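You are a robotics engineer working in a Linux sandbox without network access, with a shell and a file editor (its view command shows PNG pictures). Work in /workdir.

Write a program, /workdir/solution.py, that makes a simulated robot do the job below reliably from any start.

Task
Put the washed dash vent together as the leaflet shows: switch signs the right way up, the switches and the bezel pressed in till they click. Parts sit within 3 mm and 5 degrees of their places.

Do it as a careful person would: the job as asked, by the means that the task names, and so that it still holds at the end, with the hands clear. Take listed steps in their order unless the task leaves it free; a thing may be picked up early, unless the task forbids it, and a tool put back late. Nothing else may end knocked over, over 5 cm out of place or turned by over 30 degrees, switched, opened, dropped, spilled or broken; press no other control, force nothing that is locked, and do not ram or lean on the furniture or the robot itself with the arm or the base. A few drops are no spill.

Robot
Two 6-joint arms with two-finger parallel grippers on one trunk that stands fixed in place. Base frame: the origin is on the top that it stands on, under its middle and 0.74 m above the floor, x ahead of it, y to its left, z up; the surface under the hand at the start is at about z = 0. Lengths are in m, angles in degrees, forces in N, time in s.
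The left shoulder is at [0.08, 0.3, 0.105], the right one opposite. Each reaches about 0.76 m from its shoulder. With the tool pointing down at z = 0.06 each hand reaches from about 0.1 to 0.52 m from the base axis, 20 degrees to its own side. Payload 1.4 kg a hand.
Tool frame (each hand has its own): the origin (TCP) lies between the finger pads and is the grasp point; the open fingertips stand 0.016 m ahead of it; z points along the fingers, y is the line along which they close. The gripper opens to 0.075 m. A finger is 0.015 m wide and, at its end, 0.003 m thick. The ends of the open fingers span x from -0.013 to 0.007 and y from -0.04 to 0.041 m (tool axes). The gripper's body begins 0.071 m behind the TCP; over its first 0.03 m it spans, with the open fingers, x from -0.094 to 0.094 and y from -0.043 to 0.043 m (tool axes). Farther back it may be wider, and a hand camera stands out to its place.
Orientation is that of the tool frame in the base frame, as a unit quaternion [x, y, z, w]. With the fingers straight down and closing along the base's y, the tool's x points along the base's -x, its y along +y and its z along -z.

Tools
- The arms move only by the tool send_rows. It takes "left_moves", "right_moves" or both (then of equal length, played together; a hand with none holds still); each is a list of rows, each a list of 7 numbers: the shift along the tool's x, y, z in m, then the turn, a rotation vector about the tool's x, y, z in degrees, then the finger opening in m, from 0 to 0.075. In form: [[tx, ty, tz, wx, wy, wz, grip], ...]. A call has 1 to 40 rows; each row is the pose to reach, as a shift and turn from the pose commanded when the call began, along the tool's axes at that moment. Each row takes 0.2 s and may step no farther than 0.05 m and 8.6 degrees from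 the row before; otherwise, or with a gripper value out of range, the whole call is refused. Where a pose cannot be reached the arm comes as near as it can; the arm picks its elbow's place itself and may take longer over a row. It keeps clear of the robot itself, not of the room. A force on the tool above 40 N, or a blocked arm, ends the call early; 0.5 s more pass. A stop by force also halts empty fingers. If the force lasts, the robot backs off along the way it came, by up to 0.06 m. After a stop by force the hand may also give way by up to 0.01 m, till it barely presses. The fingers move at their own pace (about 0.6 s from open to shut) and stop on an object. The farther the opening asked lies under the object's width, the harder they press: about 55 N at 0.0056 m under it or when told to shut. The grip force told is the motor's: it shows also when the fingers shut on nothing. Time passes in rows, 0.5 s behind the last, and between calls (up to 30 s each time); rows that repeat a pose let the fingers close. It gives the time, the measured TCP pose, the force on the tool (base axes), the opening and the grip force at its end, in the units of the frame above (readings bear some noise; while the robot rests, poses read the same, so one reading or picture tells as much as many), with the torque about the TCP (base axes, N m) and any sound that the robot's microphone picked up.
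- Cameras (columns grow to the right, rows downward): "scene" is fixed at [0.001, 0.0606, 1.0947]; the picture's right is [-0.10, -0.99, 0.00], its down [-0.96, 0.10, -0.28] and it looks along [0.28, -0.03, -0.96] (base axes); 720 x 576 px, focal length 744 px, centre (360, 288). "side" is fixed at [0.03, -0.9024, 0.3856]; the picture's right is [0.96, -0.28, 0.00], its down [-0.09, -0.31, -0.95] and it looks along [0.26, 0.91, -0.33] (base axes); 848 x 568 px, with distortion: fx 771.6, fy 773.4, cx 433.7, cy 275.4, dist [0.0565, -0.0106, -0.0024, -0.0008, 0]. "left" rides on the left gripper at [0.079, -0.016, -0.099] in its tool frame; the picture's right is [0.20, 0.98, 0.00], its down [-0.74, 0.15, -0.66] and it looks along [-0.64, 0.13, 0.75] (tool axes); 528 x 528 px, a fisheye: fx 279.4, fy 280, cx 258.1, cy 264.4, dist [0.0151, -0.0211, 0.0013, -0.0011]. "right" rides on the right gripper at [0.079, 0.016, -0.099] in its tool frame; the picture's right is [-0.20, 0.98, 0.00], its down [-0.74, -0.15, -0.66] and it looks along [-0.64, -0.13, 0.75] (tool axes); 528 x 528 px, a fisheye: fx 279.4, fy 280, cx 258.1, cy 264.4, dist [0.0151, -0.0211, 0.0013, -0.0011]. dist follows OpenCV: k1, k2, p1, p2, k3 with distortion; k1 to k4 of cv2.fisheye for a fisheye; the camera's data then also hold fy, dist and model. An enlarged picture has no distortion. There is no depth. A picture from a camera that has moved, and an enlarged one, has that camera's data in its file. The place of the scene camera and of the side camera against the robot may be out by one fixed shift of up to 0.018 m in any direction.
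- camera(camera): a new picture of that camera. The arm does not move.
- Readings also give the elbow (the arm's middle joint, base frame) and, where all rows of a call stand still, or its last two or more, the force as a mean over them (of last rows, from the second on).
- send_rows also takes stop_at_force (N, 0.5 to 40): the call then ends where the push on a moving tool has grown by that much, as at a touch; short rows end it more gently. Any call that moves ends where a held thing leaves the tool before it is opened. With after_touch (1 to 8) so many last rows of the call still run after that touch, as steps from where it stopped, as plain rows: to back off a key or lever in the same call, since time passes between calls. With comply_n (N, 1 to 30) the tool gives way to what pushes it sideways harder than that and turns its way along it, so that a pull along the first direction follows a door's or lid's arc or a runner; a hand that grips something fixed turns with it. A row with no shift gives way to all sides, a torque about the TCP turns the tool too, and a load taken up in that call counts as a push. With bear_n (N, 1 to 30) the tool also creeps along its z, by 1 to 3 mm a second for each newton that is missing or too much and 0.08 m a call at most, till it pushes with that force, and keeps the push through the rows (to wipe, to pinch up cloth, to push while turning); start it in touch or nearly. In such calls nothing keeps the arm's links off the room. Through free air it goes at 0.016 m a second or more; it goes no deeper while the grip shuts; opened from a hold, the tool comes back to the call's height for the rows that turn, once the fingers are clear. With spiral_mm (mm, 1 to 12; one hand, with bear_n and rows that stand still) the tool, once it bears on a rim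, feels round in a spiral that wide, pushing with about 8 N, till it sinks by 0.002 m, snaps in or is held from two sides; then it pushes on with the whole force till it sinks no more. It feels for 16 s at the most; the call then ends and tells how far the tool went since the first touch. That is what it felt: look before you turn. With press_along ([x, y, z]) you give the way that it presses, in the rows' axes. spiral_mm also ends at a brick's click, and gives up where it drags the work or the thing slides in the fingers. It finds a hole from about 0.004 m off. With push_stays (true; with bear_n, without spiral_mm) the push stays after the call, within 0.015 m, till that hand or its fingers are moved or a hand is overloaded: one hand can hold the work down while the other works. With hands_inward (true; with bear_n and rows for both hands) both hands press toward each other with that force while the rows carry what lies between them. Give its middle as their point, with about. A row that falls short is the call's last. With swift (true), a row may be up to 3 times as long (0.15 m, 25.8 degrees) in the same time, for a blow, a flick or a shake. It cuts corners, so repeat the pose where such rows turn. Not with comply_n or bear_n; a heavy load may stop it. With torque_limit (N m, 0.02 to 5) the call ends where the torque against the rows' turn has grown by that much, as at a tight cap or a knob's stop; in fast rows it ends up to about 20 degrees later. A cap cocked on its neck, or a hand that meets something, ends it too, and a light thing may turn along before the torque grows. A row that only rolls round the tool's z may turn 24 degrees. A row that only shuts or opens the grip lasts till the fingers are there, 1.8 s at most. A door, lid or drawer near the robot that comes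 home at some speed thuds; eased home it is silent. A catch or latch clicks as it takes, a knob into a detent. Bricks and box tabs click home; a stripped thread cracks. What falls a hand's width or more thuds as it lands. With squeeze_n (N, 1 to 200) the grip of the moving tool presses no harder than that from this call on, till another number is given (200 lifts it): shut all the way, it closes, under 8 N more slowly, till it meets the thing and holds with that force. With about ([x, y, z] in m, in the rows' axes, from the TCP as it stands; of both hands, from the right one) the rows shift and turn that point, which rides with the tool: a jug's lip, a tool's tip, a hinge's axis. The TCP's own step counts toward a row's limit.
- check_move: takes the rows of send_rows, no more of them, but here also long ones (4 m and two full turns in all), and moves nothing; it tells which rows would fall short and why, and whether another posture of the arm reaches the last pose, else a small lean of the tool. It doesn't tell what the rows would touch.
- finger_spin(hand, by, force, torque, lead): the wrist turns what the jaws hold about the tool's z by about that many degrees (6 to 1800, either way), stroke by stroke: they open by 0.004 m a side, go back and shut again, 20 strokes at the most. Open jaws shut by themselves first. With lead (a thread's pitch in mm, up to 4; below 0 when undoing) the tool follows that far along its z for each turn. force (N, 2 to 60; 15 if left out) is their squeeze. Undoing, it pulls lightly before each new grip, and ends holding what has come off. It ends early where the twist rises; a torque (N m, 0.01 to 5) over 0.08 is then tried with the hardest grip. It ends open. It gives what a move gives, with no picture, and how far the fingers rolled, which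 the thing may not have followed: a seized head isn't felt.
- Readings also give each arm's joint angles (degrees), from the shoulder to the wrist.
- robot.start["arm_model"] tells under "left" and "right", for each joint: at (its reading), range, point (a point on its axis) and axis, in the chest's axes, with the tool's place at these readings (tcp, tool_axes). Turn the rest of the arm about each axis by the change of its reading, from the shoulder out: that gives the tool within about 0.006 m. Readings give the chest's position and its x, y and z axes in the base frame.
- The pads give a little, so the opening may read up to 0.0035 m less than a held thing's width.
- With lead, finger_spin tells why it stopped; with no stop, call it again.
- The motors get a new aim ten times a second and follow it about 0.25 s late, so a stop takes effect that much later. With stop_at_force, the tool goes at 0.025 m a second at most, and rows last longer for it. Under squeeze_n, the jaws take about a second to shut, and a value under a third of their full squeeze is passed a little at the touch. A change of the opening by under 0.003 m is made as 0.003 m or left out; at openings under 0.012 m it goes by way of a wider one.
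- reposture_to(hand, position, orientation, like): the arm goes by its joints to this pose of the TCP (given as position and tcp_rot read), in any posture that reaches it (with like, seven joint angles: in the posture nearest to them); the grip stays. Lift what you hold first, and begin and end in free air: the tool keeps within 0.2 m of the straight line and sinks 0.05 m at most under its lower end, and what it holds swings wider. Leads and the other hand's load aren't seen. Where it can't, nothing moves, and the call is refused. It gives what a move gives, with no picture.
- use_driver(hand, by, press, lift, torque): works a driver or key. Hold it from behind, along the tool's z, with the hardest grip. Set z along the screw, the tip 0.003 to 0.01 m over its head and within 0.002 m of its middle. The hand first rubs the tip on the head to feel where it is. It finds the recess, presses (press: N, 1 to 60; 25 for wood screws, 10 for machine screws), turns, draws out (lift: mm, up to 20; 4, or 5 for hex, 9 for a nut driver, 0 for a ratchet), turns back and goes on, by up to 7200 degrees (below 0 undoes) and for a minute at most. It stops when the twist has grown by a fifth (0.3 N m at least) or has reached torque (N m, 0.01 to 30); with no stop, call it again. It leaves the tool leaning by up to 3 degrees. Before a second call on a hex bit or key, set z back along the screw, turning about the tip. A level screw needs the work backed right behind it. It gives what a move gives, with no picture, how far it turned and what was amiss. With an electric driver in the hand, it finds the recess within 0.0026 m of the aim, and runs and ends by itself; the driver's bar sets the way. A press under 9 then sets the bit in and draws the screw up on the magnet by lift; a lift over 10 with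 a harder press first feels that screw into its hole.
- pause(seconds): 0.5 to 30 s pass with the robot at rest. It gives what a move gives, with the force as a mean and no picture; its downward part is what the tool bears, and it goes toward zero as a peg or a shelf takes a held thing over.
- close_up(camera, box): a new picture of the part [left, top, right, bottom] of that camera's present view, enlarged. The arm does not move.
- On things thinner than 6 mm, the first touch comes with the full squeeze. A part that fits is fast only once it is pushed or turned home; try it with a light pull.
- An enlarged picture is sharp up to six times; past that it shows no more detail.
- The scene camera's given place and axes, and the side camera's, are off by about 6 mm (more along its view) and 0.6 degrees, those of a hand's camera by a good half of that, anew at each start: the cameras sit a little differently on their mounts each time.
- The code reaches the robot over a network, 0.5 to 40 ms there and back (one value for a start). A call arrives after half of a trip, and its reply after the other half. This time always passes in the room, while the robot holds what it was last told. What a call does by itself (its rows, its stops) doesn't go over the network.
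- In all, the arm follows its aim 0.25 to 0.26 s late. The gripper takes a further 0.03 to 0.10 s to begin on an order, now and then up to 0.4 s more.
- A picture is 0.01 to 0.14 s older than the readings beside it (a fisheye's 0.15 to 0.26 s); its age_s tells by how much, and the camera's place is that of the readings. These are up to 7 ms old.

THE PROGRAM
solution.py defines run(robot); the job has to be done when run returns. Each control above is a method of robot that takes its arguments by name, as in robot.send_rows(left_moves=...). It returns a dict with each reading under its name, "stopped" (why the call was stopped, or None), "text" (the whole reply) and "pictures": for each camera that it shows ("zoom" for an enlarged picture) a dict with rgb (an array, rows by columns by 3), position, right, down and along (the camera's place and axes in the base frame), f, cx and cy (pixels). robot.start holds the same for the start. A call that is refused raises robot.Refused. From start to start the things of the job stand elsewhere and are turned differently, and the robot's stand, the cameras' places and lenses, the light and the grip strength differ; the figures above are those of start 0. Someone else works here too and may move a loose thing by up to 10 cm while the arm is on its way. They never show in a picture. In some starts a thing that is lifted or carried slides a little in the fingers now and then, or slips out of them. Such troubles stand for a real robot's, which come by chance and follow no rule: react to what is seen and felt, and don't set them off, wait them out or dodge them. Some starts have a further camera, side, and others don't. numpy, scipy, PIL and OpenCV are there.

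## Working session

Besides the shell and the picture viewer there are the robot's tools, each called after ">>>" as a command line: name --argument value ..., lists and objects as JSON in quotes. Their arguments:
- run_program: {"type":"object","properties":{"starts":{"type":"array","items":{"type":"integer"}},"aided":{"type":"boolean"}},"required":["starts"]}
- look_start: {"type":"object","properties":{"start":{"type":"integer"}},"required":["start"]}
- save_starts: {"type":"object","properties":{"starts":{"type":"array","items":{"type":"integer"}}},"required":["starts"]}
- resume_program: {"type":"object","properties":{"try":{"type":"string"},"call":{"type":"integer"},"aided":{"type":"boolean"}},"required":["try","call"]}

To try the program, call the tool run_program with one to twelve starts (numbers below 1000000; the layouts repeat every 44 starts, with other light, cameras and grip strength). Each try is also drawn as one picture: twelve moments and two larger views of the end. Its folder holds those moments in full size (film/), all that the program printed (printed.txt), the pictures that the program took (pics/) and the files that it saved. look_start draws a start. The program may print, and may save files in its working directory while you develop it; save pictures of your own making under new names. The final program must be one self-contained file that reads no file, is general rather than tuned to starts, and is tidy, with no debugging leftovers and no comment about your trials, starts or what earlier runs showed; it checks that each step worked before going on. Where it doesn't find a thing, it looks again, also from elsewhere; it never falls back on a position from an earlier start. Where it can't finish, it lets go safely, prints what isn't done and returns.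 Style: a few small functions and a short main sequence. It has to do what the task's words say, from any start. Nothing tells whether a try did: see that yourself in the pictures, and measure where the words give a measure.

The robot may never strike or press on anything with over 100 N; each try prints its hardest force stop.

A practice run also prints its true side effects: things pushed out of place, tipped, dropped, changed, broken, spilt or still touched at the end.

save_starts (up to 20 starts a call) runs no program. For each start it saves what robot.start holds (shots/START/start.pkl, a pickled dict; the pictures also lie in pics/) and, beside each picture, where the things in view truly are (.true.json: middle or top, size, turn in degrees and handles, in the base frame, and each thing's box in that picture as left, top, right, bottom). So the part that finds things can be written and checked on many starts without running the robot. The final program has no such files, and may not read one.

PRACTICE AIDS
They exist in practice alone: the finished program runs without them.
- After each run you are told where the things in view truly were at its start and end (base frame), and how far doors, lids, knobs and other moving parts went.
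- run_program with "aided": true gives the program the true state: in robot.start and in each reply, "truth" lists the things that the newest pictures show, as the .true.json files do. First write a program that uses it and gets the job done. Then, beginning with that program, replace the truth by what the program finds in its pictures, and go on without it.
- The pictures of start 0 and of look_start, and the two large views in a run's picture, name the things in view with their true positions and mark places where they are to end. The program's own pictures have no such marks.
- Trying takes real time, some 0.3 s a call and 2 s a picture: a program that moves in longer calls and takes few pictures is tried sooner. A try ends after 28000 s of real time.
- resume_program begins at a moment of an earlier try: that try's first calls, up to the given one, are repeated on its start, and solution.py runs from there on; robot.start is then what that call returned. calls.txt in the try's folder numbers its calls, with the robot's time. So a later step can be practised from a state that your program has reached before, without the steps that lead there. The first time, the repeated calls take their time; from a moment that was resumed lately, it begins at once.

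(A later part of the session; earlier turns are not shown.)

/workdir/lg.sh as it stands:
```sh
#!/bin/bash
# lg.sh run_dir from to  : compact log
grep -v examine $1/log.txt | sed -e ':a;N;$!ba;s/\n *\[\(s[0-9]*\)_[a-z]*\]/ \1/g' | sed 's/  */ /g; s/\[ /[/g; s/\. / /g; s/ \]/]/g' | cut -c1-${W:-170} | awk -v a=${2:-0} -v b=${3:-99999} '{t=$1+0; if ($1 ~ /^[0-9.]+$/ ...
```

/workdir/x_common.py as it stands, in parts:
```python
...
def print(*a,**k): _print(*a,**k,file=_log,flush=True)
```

```bash
cd /workdir && W=200 ./lg.sh runs/049_start74 0 100000 | grep -i "beze" | cut -c1-190 | head -60; ls runs/049_start74/pics | grep scene.png | tr '\n' ' '
```

```text
 33.4 survey [('beze', 141, 38, 17, 0.79), ('slid', -66, 381, 5, 0.73), ('slid', -60, 176, 5, 0.52), ('haza', 266, -237, 28, 0.84), ('demi', 316, -222, 28, 0.76), ('shor', 66, -275, 27, 1.51
 483.1 survey [('beze', 142, 38, 17, 0.82), ('slid', 135, -39, 5, 0.85), ('haza', 266, -237, 28, 0.84), ('demi', 316, -222, 28, 0.76), ('lock', 122, -162, 28, 0.78), ('long', 140, 275, 29, 1
1226.8 survey [('beze', 105, -45, 17, 0.47), ('lock', 179, -164, 28, 0.79)]
1347.3 sight bezel 0.97 0.95 500 [1.9 13.4 -15.9 1.6 1.1 -0.7] TRUE [107 -32 13.] err [-1 0.4 -11.1] tilt 176/4 yaw -90 s191
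1347.3 pick bezel left [106.7 -31.6 10.4] width 46.0 tool z [1 -0 -10.] (0, 0)
1352.8 sight bezel 0.96 0.95 500 [-0.4 -0 -10.7 -0 0.3 0] TRUE [107 -32 13.] err [-1.3 0.4 -11] tilt 176/4 yaw -90 s192
1359.1 sight bezel 0.00 0.00 0 [-0 0 0 -0 -0 0.] TRUE [107 -32 13.] err [-1.3 0.4 -0.5] tilt 176/4 yaw -90 s193
1359.1 SETBACK Setback('the bezel is not where it was') [('install', 1892), ('advance', 1862), ('pick', 1659), ('sight', 1511)]
1368.3 survey [('beze', 100, -45, 17, 0.42)]
1379.0 sight bezel 0.00 0.00 0 [0 -0 0 -0 -0 -0.] TRUE [107 -32 13.] err [-5.4 -12.8 12.3] tilt 176/9 yaw -90 s194
1379.0 SETBACK Setback('the bezel is not where it was') [('persist', 1925), ('install', 1892), ('advance', 1857), ('sight', 1511)]
1391.5 survey [('beze', 105, -45, 17, 0.47)]
1403.1 sight bezel 0.85 0.78 500 [1.5 13.8 -16.4 1.9 1.6 -0.7] TRUE [107 -32 13.] err [-1.2 0.8 -10.7] tilt 176/4 yaw -90 s195
1403.1 pick bezel right [106.3 -31.2 10.8] width 46.0 tool z [1 -0 -9.9] (0, 0)
1422.0 sight bezel 0.95 0.94 500 [0.1 -0.2 -10.3 -0.1 -0.2 179.9] TRUE [107 -32 13.] err [-1.2 0.5 -10.9] tilt 176/4 yaw -90 s196
1428.5 sight bezel 0.33 0.28 381 [0.4 3.4 0.1 0.4 2.3 -0.8] TRUE [107 -32 13.] err [-0.5 3.8 -0.2] tilt 176/1 yaw -90 s197
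1428.5 SETBACK Setback('the bezel is not where it was') [('install', 1892), ('advance', 1862), ('pick', 1659), ('sight', 1511)]
1437.6 survey [('beze', 100, -45, 17, 0.43)]
1448.4 sight bezel 0.85 0.79 500 [6 14 -22.2 -3 13.4 -0.7] TRUE [107 -32 13.] err [-1.4 0.7 -10.7] tilt 176/4 yaw -90 s198
1448.4 pick bezel left [106.2 -31.3 10.7] width 46.0 tool z [1 -2.1 -9.7] (12, 0)
1455.0 sight bezel 0.96 0.95 500 [0.2 -0.1 -10.5 0.3 -0 179.9] TRUE [107 -32 13.] err [-1.2 0.6 -11] tilt 176/4 yaw -90 s199
1461.6 sight bezel 0.34 0.33 363 [2.4 -1.4 0.6 -0 -0.1 -0.1] TRUE [107 -32 13.] err [1.2 -0.8 0.3] tilt 176/4 yaw -90 s200
1461.6 SETBACK Setback('the bezel is not where it was') [('install', 1892), ('advance', 1862), ('pick', 1659), ('sight', 1511)]
1470.7 survey [('beze', 105, -45, 17, 0.47)]
1481.7 sight bezel 0.88 0.84 500 [1.8 13.1 -16.1 3.5 -2.6 179.4] TRUE [107 -32 13.] err [-0.8 0.2 -11.6] tilt 176/3 yaw -90 s201
1481.7 pick bezel right [106.7 -31.7 9.9] width 46.0 tool z [1.1 -0 -9.9] (0, 0)
1501.6 sight bezel 0.92 0.91 500 [0.1 0.6 -10.3 -1 0.3 180] TRUE [107 -32 13.] err [-0.8 0.8 -10.6] tilt 176/4 yaw -90 s202
1509.2 sight bezel 0.33 0.29 407 [0.2 3.7 0.8 0.3 2.4 -0.7] TRUE [107 -32 13.] err [-0.2 4.5 0.6] tilt 176/1 yaw -90 s203
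1509.2 SETBACK Setback('the bezel is not where it was') [('install', 1892), ('advance', 1862), ('pick', 1659), ('sight', 1511)]
1518.4 survey [('beze', 100, -45, 17, 0.42)]
1529.8 sight bezel 0.89 0.84 500 [6.5 13.8 -21.4 -22.3 -3.9 177.9] TRUE [107 -32 13.] err [-1 0.8 -10.6] tilt 176/4 yaw -90 s204
1529.8 pick bezel right [106.6 -31.2 10.9] width 46.0 tool z [1 2.1 -9.7] (-12, 0)
1549.8 sight bezel 0.93 0.91 500 [-0.1 -0.3 -10.3 -0.1 -0.1 0] TRUE [107 -32 13.] err [-1.1 0.4 -10.6] tilt 176/4 yaw -90 s205
1557.9 sight bezel 0.32 0.30 364 [0.7 2 1.2 0.5 1.8 -0.9] TRUE [107 -32 13.] err [-0.2 2.4 0.7] tilt 176/2 yaw -90 s206
1557.9 SETBACK Setback('the bezel is not where it was') [('install', 1892), ('advance', 1862), ('pick', 1659), ('sight', 1511)]
1567.3 survey [('beze', 100, -45, 17, 0.42)]
1579.2 sight bezel 0.89 0.84 500 [6.1 13.9 -21.9 20.2 5 178] TRUE [107 -32 13.] err [-1.2 0.8 -10.6] tilt 176/4 yaw -90 s207
1579.2 pick bezel left [106.4 -31.2 10.8] width 46.0 tool z [1 -0 -9.9] (0, 0)
1587.5 sight bezel 0.96 0.94 500 [-0.2 -0.4 -10.8 0.2 0.1 0] TRUE [107 -32 13.] err [-1.4 0.4 -11] tilt 176/4 yaw -90 s208
1595.4 sight bezel 0.00 0.00 0 [0 0 0 0 -0 0.] TRUE [107 -32 13.] err [-1.4 0.4 -0.5] tilt 176/4 yaw -90 s209
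1595.4 SETBACK Setback('the bezel is not where it was') [('install', 1892), ('advance', 1862), ('pick', 1659), ('sight', 1511)]
1604.7 survey [('beze', 100, -45, 17, 0.42)]
1616.5 sight bezel 0.88 0.84 500 [6.1 13.7 -23.9 -3.7 12.6 -1] TRUE [107 -32 13.] err [-1.2 0.5 -11.5] tilt 176/3 yaw -90 s210
1616.5 pick bezel left [106.4 -31.5 10] width 46.0 tool z [1.1 -2.1 -9.7] (12, 0)
1624.8 sight bezel 0.97 0.96 500 [-0.3 -0.1 -10.5 1 -0.3 180] TRUE [107 -32 13.] err [-1.6 0.4 -10.9] tilt 176/4 yaw -90 s211
1632.7 sight bezel 0.34 0.32 363 [3.1 -1 0.5 -0.2 -0 -0.1] TRUE [107 -32 13.] err [1.5 -0.6 0.3] tilt 176/4 yaw -90 s212
1632.7 SETBACK Setback('the bezel is not where it was') [('install', 1892), ('advance', 1862), ('pick', 1659), ('sight', 1511)]
1641.9 survey [('beze', 105, -45, 17, 0.47)]
1653.5 sight bezel 0.88 0.83 500 [1.9 13.3 -16.1 -1.8 -1.6 -0.8] TRUE [107 -32 13.] err [-0.9 0.3 -11.2] tilt 176/4 yaw -90 s213
1653.5 pick bezel right [106.7 -31.7 10.3] width 46.0 tool z [2.8 2 -9.4] (-12, 0)
1672.7 sight bezel 0.96 0.94 500 [0.2 0.1 -10.6 -1.1 0.3 -179.9] TRUE [107 -32 13.] err [-0.8 0.4 -10.6] tilt 176/4 yaw -90 s214
1681.5 sight bezel 0.00 0.00 0 [-0 0 0 -0 0 -0.] TRUE [107 -32 13.] err [-0.8 0.4 0.1] tilt 176/4 yaw -90 s215
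1681.5 SETBACK Setback('the bezel is not where it was') [('install', 1892), ('advance', 1862), ('pick', 1659), ('sight', 1511)]
1691.9 survey [('beze', 105, -45, 17, 0.47)]
1703.8 sight bezel 0.86 0.80 500 [2 13.6 -16 -1.9 -1.4 -0.8] TRUE [107 -32 13.] err [-0.8 0.6 -10.8] tilt 176/4 yaw -90 s216
1703.8 pick bezel left [106.8 -31.4 10.7] width 46.0 tool z [2.6 0.9 -9.6] (0, 20)
1711.8 sight bezel 0.90 0.89 500 [-0.3 -0.3 -10.9 0.4 0.3 0.1] TRUE [107 -32 13.] err [-1.1 0.4 -10.9] tilt 176/4 yaw -90 s217
1720.9 sight bezel 0.00 0.00 0 [-0 0 0 -0 0 0.] TRUE [107 -32 13.] err [-1.1 0.4 0.4] tilt 176/4 yaw -90 s218
1720.9 SETBACK Setback('the bezel is not where it was') [('install', 1892), ('advance', 1862), ('pick', 1659), ('sight', 1511)]
1732.7 survey [('beze', 100, -45, 17, 0.41)]
000_scene.png 018_scene.png 3159_scene.png 7084_scene.png 7382_scene.png 7390_scene.png 7405_scene.png 7419_scene.png 7435_scene.png 7450_scene.png 7464_scene.png 7478_scene.png 7495_scene.png 7512_scene.png 7529_scene.png 7544_scene.png 7561_scene.png 7577_scene.png 
```

View /workdir/runs/049_start74/film.png

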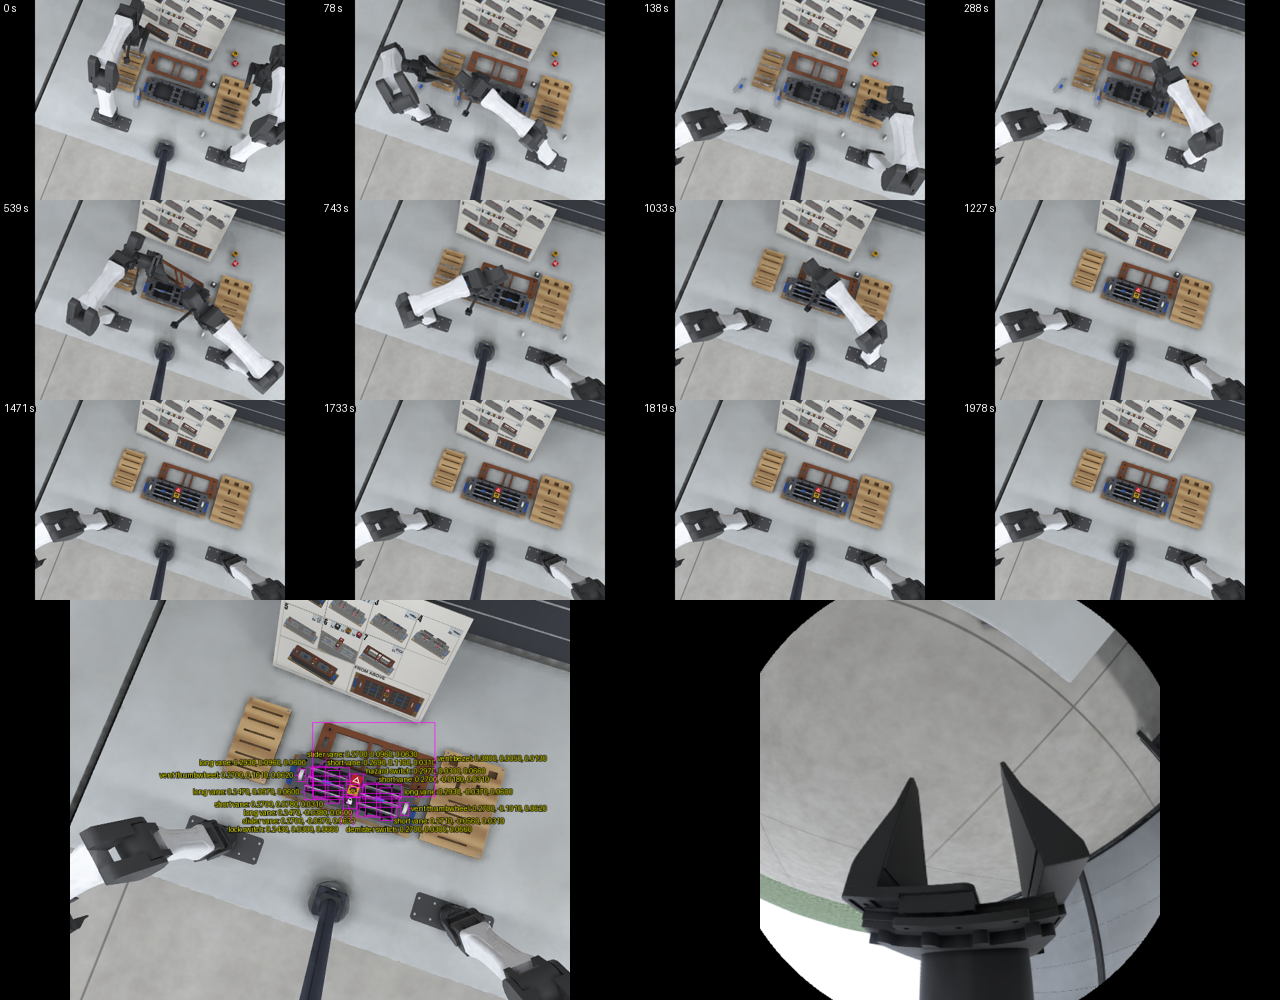

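```bash
cd /workdir && W=210 ./lg.sh runs/049_start74 425 560 | grep -v " reach " | cut -c1-230
```

```text
 436.4 locate left 0.92 0.89 500 [0 -0.8 -0.1 0.1 -0 0.1]
 436.4 register 0.95 500 [-0 -0.2 0.1 -0 -0 -0]
 436.4 inspect slider vane seat 0.92 0.83 296 [-0.7 0.4 -0.4 -0.9 0.2 -0.1] TRUE [0 66 63.] err [0 1 0.2] tilt 0/0 yaw 90 s055
 436.4 done slider vane [0 67.] real 749
 436.4 state 3061
 439.0 locate left 0.83 0.81 500 [0.4 0.5 0.2 -0.1 0.1 0]
 439.0 sight any 0.62 0.60 first 0.61 0.59
 439.0 sight slider vane 0.61 0.59 311 [0.9 -1.2 0 -1.3 -1.4 -1] TRUE [-63 184 7.] err [1.7 -0.3 -1.5] tilt 69/75 yaw 12 s056
 439.0 plan slider vane cost 12.4 first 7.3
 439.0 pick slider vane left [-59.5 174.9 7.9] width 25.0 tool z [1.7 0.4 -9.9] (0, 0)
 446.4 locate left 0.90 0.89 500 [0 0.4 0.1 -0.1 0 -0.1]
 446.4 sight any 0.48 0.47 first 0.49 0.47
 446.4 sight slider vane 0.49 0.47 335 [0.3 1.8 -0.2 -0.2 0.2 -0.3] TRUE [-63 184 7.] err [2 1.4 -1.4] tilt 69/74 yaw 12 s057
 451.4 sight slider vane 0.43 0.41 302 [0.6 -0.2 -0.4 -3 -1.4 -0.1] TRUE [-63 184 7.] err [2.8 1.2 -1.7] tilt 69/71 yaw 12 s058
 457.1 closed 23.4 of 25.0
 459.8 hold wider 0.62 0.48 184 first 0.38 0.15
 459.8 hold 0.38 0.15 185 [0.6 -0.4 1.9 0.6 -0.3 0.3] op 23.2 TRUE [-64 186 62.] err [1.3 0.2 -5.3] tilt 70/89 yaw 10 s059
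 459.8 plan slider vane cost 5.1 first 0.0
 459.8 hand over slider vane from left
 466.2 locate left 0.90 0.87 500 [-0.6 -0.5 -0.3 0.1 -0.1 0]
 466.2 hold wider 0.62 0.54 184 first 0.30 0.29
 466.2 hold 0.30 0.29 187 [-0.3 0.6 -1 -0.3 -1.4 -0.5] op 23.2 TRUE [18 -16 183.] err [1.7 1.1 -1.2] tilt 39/59 yaw 13 s060
 470.4 CALL 3113 {} stopped in row 13 (left hand): the held thing left the tool; the commanded pose is now the measured one | right joints allow a turn about the tool's z of: [110.0, -130.0] / stopped in row 13
 470.4 short stopped in row 13 (left hand): the held thing left the tool; the commanded pose is now the measured one [-62.6 2.1 93.2 65.9 61.6 10.6] [15.3 -6.4 105.6 51.8 32.2 21.8]
 470.4 SETBACK Setback('the right arm fell short (stopped in row 13 (left hand): the held thing left the tool; the commanded pose is now the measured one)') [('advance', 1866), ('hand_over', 1708), ('go', 1352)
 483.1 survey [('beze', 142, 38, 17, 0.82), ('slid', 135, -39, 5, 0.85), ('haza', 266, -237, 28, 0.84), ('demi', 316, -222, 28, 0.76), ('lock', 122, -162, 28, 0.78), ('long', 140, 275, 29, 1.73), ('long', -20, 
 501.3 locate right 0.84 0.80 500 [-0.5 -0.8 -0.5 0.1 -0.1 -0.1]
 501.3 sight any 0.70 0.69 first 0.57 0.54
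 501.3 sight slider vane 0.70 0.69 227 [-0.2 5.5 -2.1 5.4 -5.1 -2.2] TRUE [133 -47 12.] err [1.6 4.7 -3.4] tilt 89/90 yaw -176 s061
 501.3 plan slider vane cost 9.3 first 2.9
 501.3 pick slider vane right [134.8 -33 8.5] width 25.0 tool z [2.2 -0 -9.7] (0, 0)
 508.1 locate right 0.89 0.84 347 [0.5 -0.1 -0.2 -0 0.1 -0.1]
 508.1 sight any 0.58 0.55 first 0.67 0.56
 508.1 sight slider vane 0.67 0.56 295 [-1.8 -5.3 1.2 1.7 6 2.1] TRUE [133 -47 12.] err [0.8 -0.5 -2] tilt 89/91 yaw -176 s062
 508.1 SETBACK Setback('the right hand has no room at the slider vane') [('install', 1892), ('advance', 1862), ('pick', 1656), ('stance', 1607)]
 511.4 plan slider vane cost 14.3 first 8.9
 511.4 pick slider vane right [133.1 -38.3 9.7] width 25.0 tool z [0.1 0 -10] (0, 0)
 515.3 locate right 0.91 0.88 500 [-0.8 -0.3 -0.6 -0.1 -0.1 0.1]
 515.3 sight any 0.55 0.53 first 0.62 0.54
 515.3 sight slider vane 0.62 0.54 278 [1.9 0.4 0.5 0.5 -0.5 -0.2] TRUE [133 -47 12.] err [2.7 -0.2 -1.5] tilt 89/92 yaw -176 s063
 520.5 sight slider vane 0.62 0.49 290 [-0.9 -0.5 0.2 -1 0.1 0.9] TRUE [133 -47 12.] err [1.7 -0.7 -1.5] tilt 89/91 yaw -176 s064
 523.8 closed 24.1 of 25.0
 526.2 hold wider 0.63 0.59 198 first 0.62 0.59
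 526.2 hold 0.62 0.59 202 [-1.5 -0.4 -1 0.7 1.6 0.5] op 24.1 TRUE [134 -47 62.] err [1.4 -1.8 -1.5] tilt 89/90 yaw -176 s065
 526.2 plan slider vane cost 5.5 first 0.0
 526.2 hand over slider vane from right
 532.1 locate right 0.86 0.84 500 [0.4 1.1 -0 -0.2 0 -0.1]
 532.1 hold wider 0.70 0.64 201 first 0.71 0.64
 532.1 hold 0.71 0.64 202 [-0.1 -0.1 -0.1 -0.4 0.1 -0.3] op 24.1 TRUE [20 -39 181.] err [1.7 -0 -0.3] tilt 67/67 yaw 166 s066
 539.1 locate left 0.85 0.80 500 [0.6 -0.4 0.2 0.1 0.1 -0.3]
 539.1 register 0.97 394 [-0.1 0 -0 0 -0 -0.1]
 539.1 sight slider vane 0.80 0.72 275 [-2.9 1.3 0.9 -1.6 -1.5 0.6] TRUE [20 -39 181.] err [-1.3 1.4 0.3] tilt 67/65 yaw 166 s067
 542.7 register 0.97 281 [-0 0.2 -0 -0 -0 -0.1]
 542.7 sight slider vane 0.79 0.71 279 [0.1 -0 -0.1 -0.1 0.4 0.3] TRUE [20 -39 181.] err [-1.2 1.4 0.2] tilt 67/65 yaw 166 s068
 546.5 closed 7.2 of 8.0
 556.9 hold 0.86 0.70 151 [0.1 -0.2 0.7 -0.4 -0.6 -0.4] op 7.2 TRUE [19 -39 180.] err [-0 0.8 0.7] tilt 66/66 yaw 166 s069
 556.9 seat slider vane left [0 -67 80.] tool z [-0.1 -1.6 -9.9]
```

```bash
cd /workdir && python3 - <<'E'
import cv2,glob,numpy as np
a=cv2.imread('runs/049_start74/pics/3159_scene.png'); b=cv2.imread('runs/049_start74/film/04_539s.png'); c=cv2.imread('runs/049_start74/pics/7577_scene.png')
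print(a.shape,b.shape)
ims=[cv2.resize(cv2.resize(i,(720,576))[100:340,250:560],None,fx=1.6,fy=1.6,interpolation=cv2.INTER_CUBIC) for i in (a,b,c)]
cv2.imwrite('v/a.png',np.hstack(ims))
E
```

```text
(576, 720, 3) (400, 640, 3)
```

View /workdir/v/a.png

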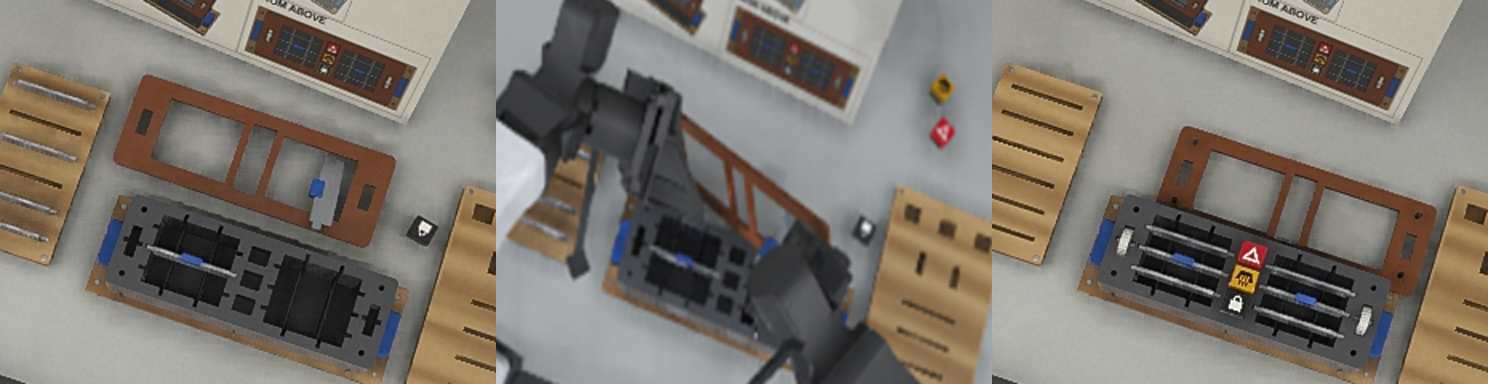

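```bash
cd /workdir && cat src/i_survey.py; grep survey runs/049_start67/log.txt | cut -c1-420; ls runs/049_start67/pics | grep scene.png | tr '\n' ' '; python3 - <<'E'
import cv2,glob,numpy as np
f=sorted(glob.glob('runs/049_start67/pics/*_scene.png'),key=lambda s:int(s.split('/')[-1].split('_')[0]))
a=cv2.imread(f[-1]); cv2.imwrite('v/a.png',cv2.resize(a,None,fx=1.6,fy=1.6,interpolation=cv2.INTER_CUBIC))
E
```

```text
# ---------------------------------------------------------------- finding the parts

MAP = np.stack(np.meshgrid(np.arange(-340, 480, 2.0), np.arange(-630, 630, 2.0), 12, indexing="ij"), axis=-1)[:, :, 0]
ON_TOP = (abs(MAP[..., :2]) < (50, 147)).all(axis=-1)
MAP[ON_TOP, 2] = TOP + 6
TINTS = np.array([[1 / 3, 1, 0], [1 / 3, -1, 1], [1 / 3, 0, -1]], np.float32)
GREYS = np.array([(0, 0, 0), (-1, 0, 0)])
LIKELY, CERTAIN = 0.3, 0.65    # scores of a part's fit


def map_cell(points):
    return np.round((points - MAP[0, 0])[..., :2] / 2).astype(np.int32)


class SceneCamera:
    """The fixed camera. It finds its own pose in the work frame from the housing and the racks."""

    def __init__(self, robot):
        self.robot = robot
        self.take(Picture(robot.start["pictures"]["scene"]))

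    def take(self, picture):
        guesses = [inv(picture.pose) @ shift(x, y) for x in (220, 300) for y in range(-200, 201, 80)]
        self.wide, self.fit = picture, search_edges(picture, FIXTURES, guesses, 0.065 * picture.focal[0],
                                                    spread(100, 100, 15, 1, 1, 3), scale=2, tries=6)

    def eye(self):
        return inv(self.fit.frame)

    def look(self, points=None):
        if points is not None:
            return enlarged(self.robot, "scene", self.wide, place(self.fit.frame, points))
        self.take(Picture(self.robot.camera(camera="scene")["pictures"]["scene"]))
        return self.wide

    def base(self):
        """The pose of the robot's base in the work frame."""
        return upright(self.eye() @ inv(self.wide.pose))

    def leaflet(self):
        """The pose of the leaflet's stand in the work frame."""
        guesses = [self.fit.frame @ shift(260, y, 2) @ turn(z=yaw) @ LEANING for y in (-30, 90) for yaw in range(-16, 17, 4)]
        return upright(self.eye() @ search_edges(self.wide, LEAFLET, guesses, 60, spread(50, 80, 50, 10, 5, 10), scale=2, tries=6).frame)


class Overview:
    """A camera's whole view as a map of the table, in tints against the table's own."""

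    def __init__(self, camera):
        picture = camera.look()
        self.camera, self.zooms, self.back = camera, [], inv(camera.eye())
        self.open, self.level = None, None
        points = place(self.back, MAP)
        tints = np.log(picture.sample(picture.project(points))) @ TINTS
        self.shown = picture.inside(picture.project(points)) & (points[..., 2] > 50)
        near = tints[self.shown & (norm(MAP[..., :2] / (1, 2), axis=-1) < 300)]
        self.table = np.median(near[near[:, 0] >= np.median(near[:, 0])], axis=0)
        self.tints = tints - self.table
        levels = np.clip(self.tints * 50 + 150, 0, 255).astype(np.uint8)
        self.odd = np.minimum(norm(levels - cv2.medianBlur(levels, 13).astype(np.float32), axis=-1) / 8, 1) ** 2

    def keep_to(self, region, bodies):
        """Narrows the search to what shows of a level region of the map among these convex bodies."""
        self.open, self.level = (self.shown & region).astype(np.uint8), MAP[region][0, 2]
        self.hide(bodies)

    def hide(self, bodies):
        eye = inv(self.back)[:3, 3]
        for corners in bodies:
            shadow = eye + (corners - eye) * (eye[2] - self.level) / np.maximum(eye[2] - corners[:, 2:], 10)
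            cv2.fillConvexPoly(self.open, cv2.convexHull(map_cell(shadow)[:, ::-1].copy()), 0)

    def spots(self, kind):
        """The places of a kind's tint, the likeliest first."""
        likely = kind.matches(self.tints) * self.open * (self.odd if kind.matches(GREYS).any() else 1)
        likely = cv2.GaussianBlur(likely.astype(np.float32), (0, 0), norm(np.ptp(kind.shape.solids[0].corners, axis=0)[:2]) / 7)
        peaks = np.argwhere((likely == cv2.dilate(likely, np.ones((21, 21)))) & (likely > 0.02))
        return [MAP[tuple(peak)] * (1, 1, 0) for peak in sorted(peaks, key=lambda peak: -likely[tuple(peak)])]

    def zoom(self, points):
        """An enlarged picture that shows these points."""
        for picture in self.zooms:
            if picture.inside(picture.project(place(self.back, points))).all():
                return picture
        self.zooms.append(self.camera.look(points))
        return self.zooms[-1]

    def examine(self, kind, guesses, reach, others, bare=0.5):
        """The part that fits best within reach mm of the guesses, scored by its edges and by whether that share of it shows its tint."""
        points = place(guesses, kind.shape.corners).reshape(-1, 3)
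        picture = self.zoom(around(points, (8, 8, 0)))
        doubt = level_doubt(self.back, reach, reach, 1.2, 6, 6, 8)
        reach *= picture.focal[0] / norm(place(self.back, points.mean(axis=0)))
        fit = search_edges(picture, kind.shape, self.back @ guesses, reach, doubt,
                           [(shape, self.back @ frame) for shape, frame in others], tries=6)
        corners = kind.shape.solids[0].corners
        skin = picture.project(place(fit.frame, 0.75 * corners + 0.25 * corners.mean(axis=0)))
        tinted = kind.matches(np.log(picture.sample(skin[None])) @ TINTS - self.table).mean()
        part = Part(kind, inv(self.back) @ fit.frame)
        part.score = fit.score * min(1, tinted / bare) * min(1, fit.count / len(kind.shape.points) / 0.15)
        note("   examine", kind.name, part.frame[:3, 3], "support %.2f %.2f tint %.2f count %.2f" % (fit.support, fit.least, tinted, fit.count / len(kind.shape.points)))
        return part

    def find(self, kind, count, known, trust):
        """Up to that many more parts of a kind: in the racks, and then wherever its tint shows.

        trust lowers the score of a find that is in doubt.
        """
        others, found = [(FIXTURES, np.eye(4))] + [(part.shape, part.frame) for part in known], []
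        for home in kind.homes:
            if self.open[tuple(map_cell(home[:3, 3]))]:
                part = self.examine(kind, home @ EITHER_WAY, 1, others, 0.2)
                part.frame = min(home @ EITHER_WAY, key=lambda frame: norm(gap(frame, part.frame)))
                part.score, part.sighted = 2 * part.score, True
                found = distinct(found + [trust(part)], known)
        for spot in self.spots(kind)[:count + 6]:
            if sum(part.score > CERTAIN for part in found) < count:
                part = self.examine(kind, lying_at(kind, spot), kind.leeway, others)
                found = distinct(found + [trust(part)], known)
        for part in found[:count]:
            self.hide([place(part.frame, solid.corners) for solid in part.shape.solids if kind is not FRONT])
        return found[:count]


def lying_at(kind, spot):
    """The poses in which a part may lie at a place."""
    height = max([plate.top for plate in HOUSING.solids + RACKS.solids if plate.under(spot[None])], default=0)
    return (shift(*spot[:2], height) @ kind.yaws[:, None] @ kind.rests).reshape(-1, 4, 4)


def distinct(found, known):
    """The likely parts, best first, without those that lie in a better or a known one."""
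    kept = []
    for part in sorted(found, key=lambda part: -part.score):
        if part.score > LIKELY and not any(other.holds(part.middle()) for other in known + kept):
            kept.append(part)
    return kept
  33.4 survey [('beze', 157, -27, 17, 0.92), ('slid', 230, 201, 5, 0.8), ('slid', -14, 368, 5, 0.52), ('haza', 280, -292, 28, 0.84), ('demi', 370, -311, 28, 0.88), ('shor', -30, -275, 27, 1.78), ('shor', 2, -275, 27, 1.77), ('shor', 66, -275, 27, 1.75), ('shor', 34, -275, 27, 1.72), ('lock', 168, 107, 0, 0.66), ('long', 140, 275, 29, 1.58), ('long', 12, 275, 29, 1.44), ('long', -20, 275, 29, 1.43), ('long', 76, 275, 
1202.0 survey [('beze', 158, -27, 17, 0.92), ('lock', 168, 107, 0, 0.63)]
1243.9 survey [('beze', 157, -27, 17, 0.92), ('lock', 166, 98, 17, 0.62)]
1285.8 survey [('beze', 158, -27, 17, 0.92), ('lock', 153, -165, 17, 0.55)]
000_scene.png 019_scene.png 6565_scene.png 6580_scene.png 6595_scene.png 
```

View /workdir/v/a.png

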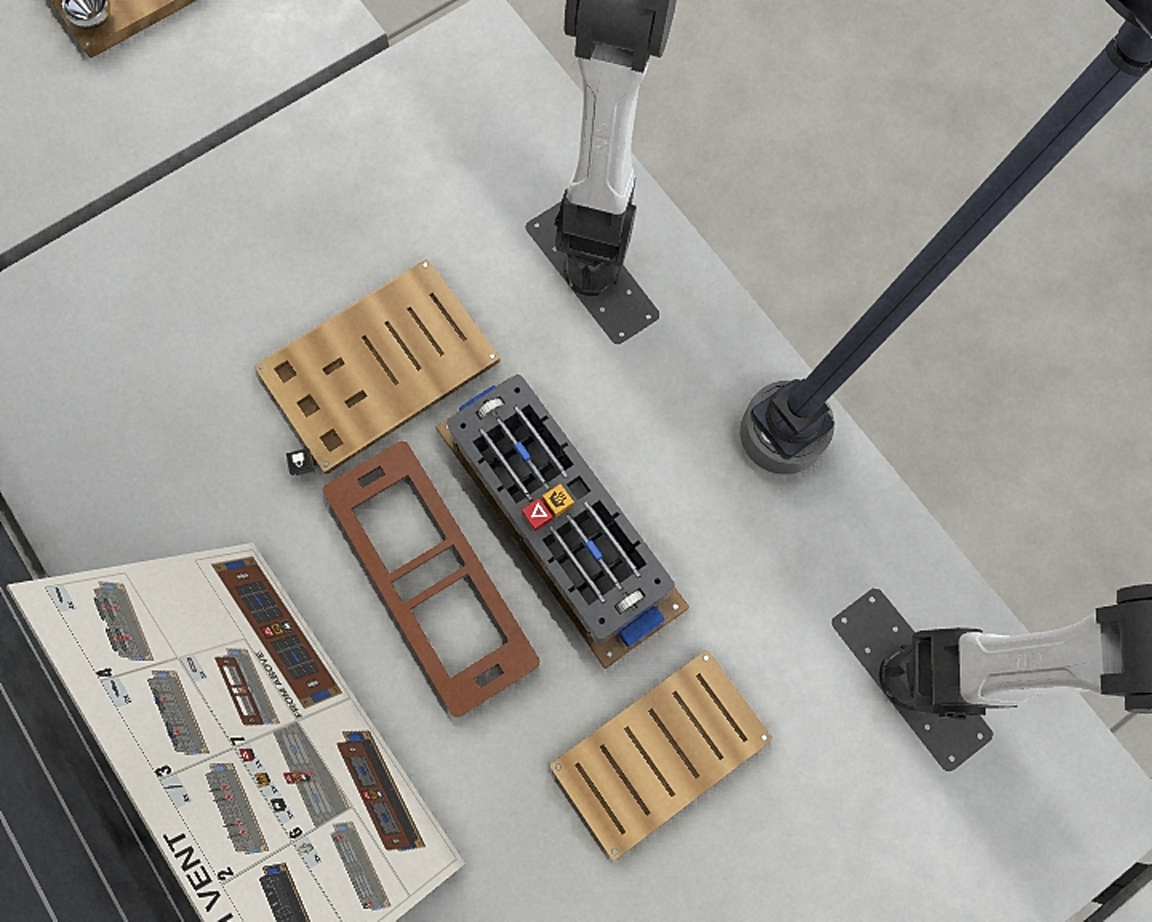

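```bash
cd /workdir && grep "examine lock" runs/049_start67/log.txt | cut -c1-150; cat src/d_vision.py
```

```text
  33.4    examine lock switch [ 166.1 -222.9   29.9] support 0.35 0.30 tint 0.00 count 0.53
  33.4    examine lock switch [ 203.6 -220.7    0.1] support 0.59 0.56 tint 0.25 count 0.40
  33.4    examine lock switch [167.9 107.5   0.1] support 0.67 0.64 tint 0.50 count 0.16
1202.0    examine lock switch [ 166.2 -223.    29.9] support 0.34 0.29 tint 0.00 count 0.53
1202.0    examine lock switch [ 203.6 -220.6    0. ] support 0.59 0.56 tint 0.25 count 0.40
1202.0    examine lock switch [167.9 107.4   0.1] support 0.65 0.61 tint 0.50 count 0.16
1202.0    examine lock switch [ 151.9 -165.    15. ] support 0.69 0.47 tint 0.58 count 0.21
1202.0    examine lock switch [116.3 -25.7   0.1] support 0.56 0.41 tint 0.08 count 0.41
1202.0    examine lock switch [ 110.6 -110.3    0.1] support 0.65 0.31 tint 0.50 count 0.38
1202.0    examine lock switch [135.5 -12.   17.2] support 0.60 0.36 tint 0.08 count 0.34
1202.0    examine lock switch [-257.1  356.9    0.1] support 0.42 0.32 tint 1.00 count 0.46
1243.9    examine lock switch [ 166.1 -222.9   29.9] support 0.36 0.32 tint 0.00 count 0.53
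1243.9    examine lock switch [ 203.7 -220.7    0.1] support 0.59 0.57 tint 0.25 count 0.40
1243.9    examine lock switch [166.2  97.8  17.1] support 0.69 0.55 tint 0.92 count 0.29
1243.9    examine lock switch [ 147.7 -164.9   14.9] support 0.78 0.57 tint 0.42 count 0.21
1243.9    examine lock switch [ 110.9 -110.8   -0. ] support 0.66 0.32 tint 0.50 count 0.39
1243.9    examine lock switch [109.7 -26.6   0.2] support 0.55 0.43 tint 0.42 count 0.42
1243.9    examine lock switch [-257.8  357.3    0.1] support 0.43 0.34 tint 1.00 count 0.45
1243.9    examine lock switch [117.7  16.8   0. ] support 0.65 0.33 tint 0.50 count 0.40
1285.8    examine lock switch [ 166.1 -223.2   30.1] support 0.36 0.32 tint 0.00 count 0.54
1285.8    examine lock switch [ 203.9 -220.9   -0.1] support 0.62 0.59 tint 0.25 count 0.41
1285.8    examine lock switch [167.7 107.5   0.1] support 0.64 0.60 tint 0.50 count 0.16
1285.8    examine lock switch [ 152.7 -164.8   17.1] support 0.67 0.44 tint 0.50 count 0.25
1285.8    examine lock switch [ 110.8 -111.1   -0. ] support 0.65 0.31 tint 0.50 count 0.39
1285.8    examine lock switch [111.4 -26.6   0.1] support 0.52 0.39 tint 0.50 count 0.24
1285.8    examine lock switch [118.9  40.8   0. ] support 0.66 0.40 tint 0.50 count 0.40
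1285.8    examine lock switch [ 61.3 -72.5   0.1] support 0.58 0.40 tint 0.50 count 0.37

# ---------------------------------------------------------------- pictures and edge fitting

ROUGH = 0.12    # how far a shape's edges may lie from the true ones


class Picture:
    """A picture with its lens. pose is the camera's, as the robot tells it."""

    def __init__(self, data):
        self.rgb = np.ascontiguousarray(data["rgb"][:, :, :3])
        self.pose = pose(np.array(data["position"]) * 1000, Rotation.from_matrix(
            np.array([data["right"], data["down"], data["along"]]).T).as_matrix())
        self.focal = np.array([data["f"], data.get("fy", data["f"])])
        self.centre = np.array([data["cx"], data["cy"]]) - 0.5
        self.size = np.array(self.rgb.shape[1::-1])
        self.fisheye = list(data["dist"]) if data.get("model") == "fisheye" else None
        self.tones = cv2.GaussianBlur(self.rgb.astype(np.float32) + 25, (0, 0), 0.7)
        self.blocked, self.maps = np.zeros(self.rgb.shape[:2], np.uint8), {}

    def project(self, points):
        """Pixels of points that are given in the camera's frame."""
        across, depth = points[..., :2], points[..., 2:]
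        if self.fisheye is None:
            return self.centre + self.focal * across / np.maximum(depth, 1.0)
        radius = norm(across, axis=-1, keepdims=True) + 1e-9
        angle = np.arctan2(radius, depth)
        bent = angle * (1 + sum(k * angle ** (2 * i + 2) for i, k in enumerate(self.fisheye)))
        return self.centre + self.focal * across * bent / radius

    def inside(self, pixels, margin=3):
        within = ((pixels > margin) & (pixels < self.size - 1 - margin)).all(axis=-1)
        if self.fisheye is not None:
            within &= norm(pixels - self.centre, axis=-1) < self.focal[0] * 1.05
        column, row = np.moveaxis(np.clip(pixels, 0, self.size - 1).astype(int), -1, 0)
        return within & (self.blocked[row, column] == 0)

    def block(self, corners, margin):
        """Marks the pixels that a convex body hides; its corners are in the camera's frame, the margin in mm."""
        parts = np.linspace(0, 1, 6)[:, None, None, None]
        points = (corners[:, None] * parts + corners[None] * (1 - parts)).reshape(-1, 3)
        outline = cv2.convexHull(np.clip(self.project(points), -5000, 5000).round().astype(np.int32))
        cv2.fillConvexPoly(self.blocked, outline, 1)
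        cv2.polylines(self.blocked, [outline], True, 1, int(2 * margin * self.focal[0] / norm(corners.mean(axis=0))) + 3)

    def sample(self, pixels, image=None):
        pixels = pixels.astype(np.float32)
        return cv2.remap(self.tones if image is None else image, pixels[..., 0], pixels[..., 1],
                         cv2.INTER_LINEAR, borderMode=cv2.BORDER_REPLICATE)

    def edges_of(self, shape, frame, others=(), most=500):
        """Those edge points of a shape that show, with their pixels and the normals there.

        frame is the shape's pose in the camera's frame; others are (shape, frame) that may hide it.
        """
        seen = shape.showing(inv(frame)[:3, 3])
        points = place(frame, shape.points[seen])
        pixels = self.project(points)
        along = self.project(points + shape.along[seen] @ frame[:3, :3].T * 0.1) - pixels
        keep = self.inside(pixels) & (points[:, 2] > 10) & (norm(along, axis=1) > 0.02 * self.focal[0] / norm(points, axis=1))
        for other, other_frame in others:
            back = inv(other_frame)
            keep[keep] = ~other.hides(place(back, points[keep]), back[:3, 3])
        keep = np.flatnonzero(keep)
        keep = keep[np.linspace(0, len(keep) - 1, min(most, len(keep))).astype(int)]
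        return seen[keep], pixels[keep], unit(along[keep])[:, ::-1] * (1, -1)

    def crossings(self, pixels, normals, reach):
        """Offsets and strengths (0 to 1) of the picture's edges along each normal."""
        steps = np.arange(-reach - 2, reach + 3)
        line = pixels[:, None] + steps[None, :, None] * normals[:, None]
        beside = (normals[:, ::-1] * (1, -1))[:, None] * 1.2
        tones = self.sample(line) + self.sample(line + beside) + self.sample(line - beside)
        slope = norm(tones[:, 2:] - tones[:, :-2], axis=2) / 2
        before, here, after = slope[:, :-2], slope[:, 1:-1], slope[:, 2:]
        peak = (here > before) & (here >= after)
        offsets = steps[2:-2] + 0.5 * (before - after) / np.where(peak, before - 2 * here + after, -1)
        contrast = here / norm(tones[:, 2:-2], axis=2)
        return offsets, np.where(peak, contrast ** 2 / (contrast ** 2 + 0.015 ** 2), 0)


def enlarged(robot, camera, wide, points):
    """A new picture of that part of a camera's view which holds these points of its frame."""
    pixels = np.clip(wide.project(points), 0, wide.size)
    share = np.clip(((pixels.max(axis=0) - pixels.min(axis=0)) / wide.size).max(), 1 / 6, 0.62 if wide.fisheye else 1)
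    size = share * wide.size
    corner = np.clip((pixels.max(axis=0) + pixels.min(axis=0) - size) / 2, 0, wide.size - size)
    return Picture(robot.close_up(camera=camera, box=[int(v) for v in (*corner, *(corner + size))])["pictures"]["zoom"])


class Fit:
    """A shape's pose in the camera's frame and how sure it is.

    support is the share of its edges that were found; least is that share in the worst direction.
    """

    def __init__(self, frame, support=0.0, least=0.0, count=0, knowledge=np.zeros((6, 6))):
        self.frame, self.support, self.least, self.count, self.knowledge = frame, support, least, count, knowledge
        self.score = (support + least) / 2 * min(1, count / 50)


def best(finds):
    return max(finds, key=lambda find: find.score)


def level_doubt(back, *sizes):
    """A guess's doubt with these sizes along the axes of the work frame, which the camera sees at back."""
    return lambda guess: told_in(pose(axes=(inv(back) @ guess)[:3, :3]), spread(*sizes))


def fit_edges(picture, shape, guess, doubt, others=(), reaches=(8, 4, 2), start=None):
    """Moves a shape from its guessed pose until its edges lie on those of the picture.

    doubt is the covariance of the guess, as shifts and turns in the shape's axes, or a function that gives it.
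    """
    prior, frame = inv(doubt(guess) if callable(doubt) else doubt), guess if start is None else start
    for reach in reaches:
        seen, pixels, normals = picture.edges_of(shape, frame, others)
        if len(seen) < 12:
            return Fit(frame)
        offsets, strengths = picture.crossings(pixels, normals, reach + 1)
        nudged = picture.project(place(frame @ twist(0.01 * np.eye(6)), shape.points[seen]))
        moved = ((nudged - pixels) * normals).sum(axis=2).T / 0.01
        off, step = gap(guess, frame), np.zeros(6)
        rough = ROUGH * picture.focal[0] / norm(place(frame, shape.points[seen]), axis=1).mean()
        for width in np.hypot(np.geomspace(reach * 0.6, max(reach * 0.2, 0.6), 6), rough):
            errors = offsets - (moved @ step)[:, None]
            votes = strengths * np.exp(-0.5 * (errors / width) ** 2)
            chosen = np.arange(len(votes)), votes.argmax(axis=1)
            weights = votes[chosen] / (width ** 2 * max(1.0, len(seen) / 25))
            knowledge = moved.T @ (moved * weights[:, None])
            step += np.linalg.solve(knowledge + prior, moved.T @ (weights * errors[chosen]) - prior @ (off + step))
        frame = frame @ twist(step)
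    found = (strengths * np.exp(-0.5 * errors ** 2 / (1 + rough ** 2))).max(axis=1)
    shares = np.linalg.eigvals(np.linalg.solve(normals.T @ normals + np.eye(2), normals.T @ (normals * found[:, None])))
    return Fit(frame, found.mean(), shares.real.min(), len(seen), knowledge)


def edge_maps(picture, scale):
    """For eight directions, how strong an edge of the shrunk picture is at or beside each pixel."""
    if scale not in picture.maps:
        small = cv2.resize(np.log(picture.tones), None, fx=1 / scale, fy=1 / scale, interpolation=cv2.INTER_AREA)
        across, down = (cv2.Sobel(small, cv2.CV_32F, *order) / 8 for order in ((1, 0), (0, 1)))
        whole = (across ** 2 + down ** 2).mean(axis=2) + 1e-9
        maps = []
        for angle in np.arange(8) * np.pi / 8:
            part = ((across * np.cos(angle) + down * np.sin(angle)) ** 2).mean(axis=2)
            strength = (part / whole) ** 3 * part / (part + 0.02 ** 2)
            maps.append(cv2.GaussianBlur(strength, (0, 0), 0.8) - 0.5 * cv2.GaussianBlur(strength, (0, 0), 4))
        picture.maps[scale] = np.array(maps, np.float32)
    return picture.maps[scale]


def slide_over(picture, shape, guess, reach, others, scale):
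    """Slides a shape's edges over the picture by up to reach pixels; gives the best (score, pose) pairs."""
    seen, pixels, normals = picture.edges_of(shape, guess, others, most=160)
    if len(seen) < 12:
        return []
    span = int(np.ceil(reach / scale))
    maps = np.pad(edge_maps(picture, scale), ((0, 0), (span + 1, span + 1), (span + 1, span + 1)))
    directions = np.round(np.arctan2(normals[:, 1], normals[:, 0]) / np.pi * 8).astype(int) % 8
    scores = sum(maps[direction, row + 1:row + 2 * span + 2, column + 1:column + 2 * span + 2] for direction, (column, row)
                 in zip(directions, np.round((pixels + 0.5) / scale - 0.5).astype(int))) / len(seen)
    rows, columns = np.nonzero(scores == cv2.dilate(scores, np.ones((5, 5))))
    middle, found = place(guess, shape.points[seen].mean(axis=0)), []
    slope = np.array([picture.project(middle + step) - picture.project(middle) for step in np.eye(3)[:2]]).T
    for peak in np.argsort(-scores[rows, columns])[:3]:
        moved = np.linalg.solve(slope, (np.array([columns[peak], rows[peak]]) - span) * scale)
        found.append((scores[rows[peak], columns[peak]], shift(*moved) @ guess))
    return found


def search_edges(picture, shape, guesses, reach, doubt, others=(), scale=3, tries=4, possible=None):
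    """The best fit of a shape near any of the guessed poses, which may be off by reach pixels."""
    found = [(score, frame, guess) for guess in guesses
             for score, frame in slide_over(picture, shape, guess, reach, others, scale)]
    found.sort(key=lambda item: -item[0])
    fits = [fit_edges(picture, shape, guess, doubt, others, (3 * scale, 2 * scale, 3, 2), frame) for _, frame, guess in found[:tries]]
    return best([*filter(possible, fits), Fit(guesses[0])])


def search_widely(picture, shape, guess, doubt, others):
    """The best fit of a shape among many poses that are drawn with this covariance, round the best one so far."""
    fit, chance = Fit(guess), np.random.default_rng(0)
    for share in (2, 0.5, 1):
        guesses = fit.frame @ twist(chance.multivariate_normal(np.zeros(6), share * doubt, 120))
        fit = best([fit, search_edges(picture, shape, guesses, 24, spread(30, 30, 20, 6, 6, 6), others, 2, 12)])
        if fit.support > 0.78:
            break
    return fit
```

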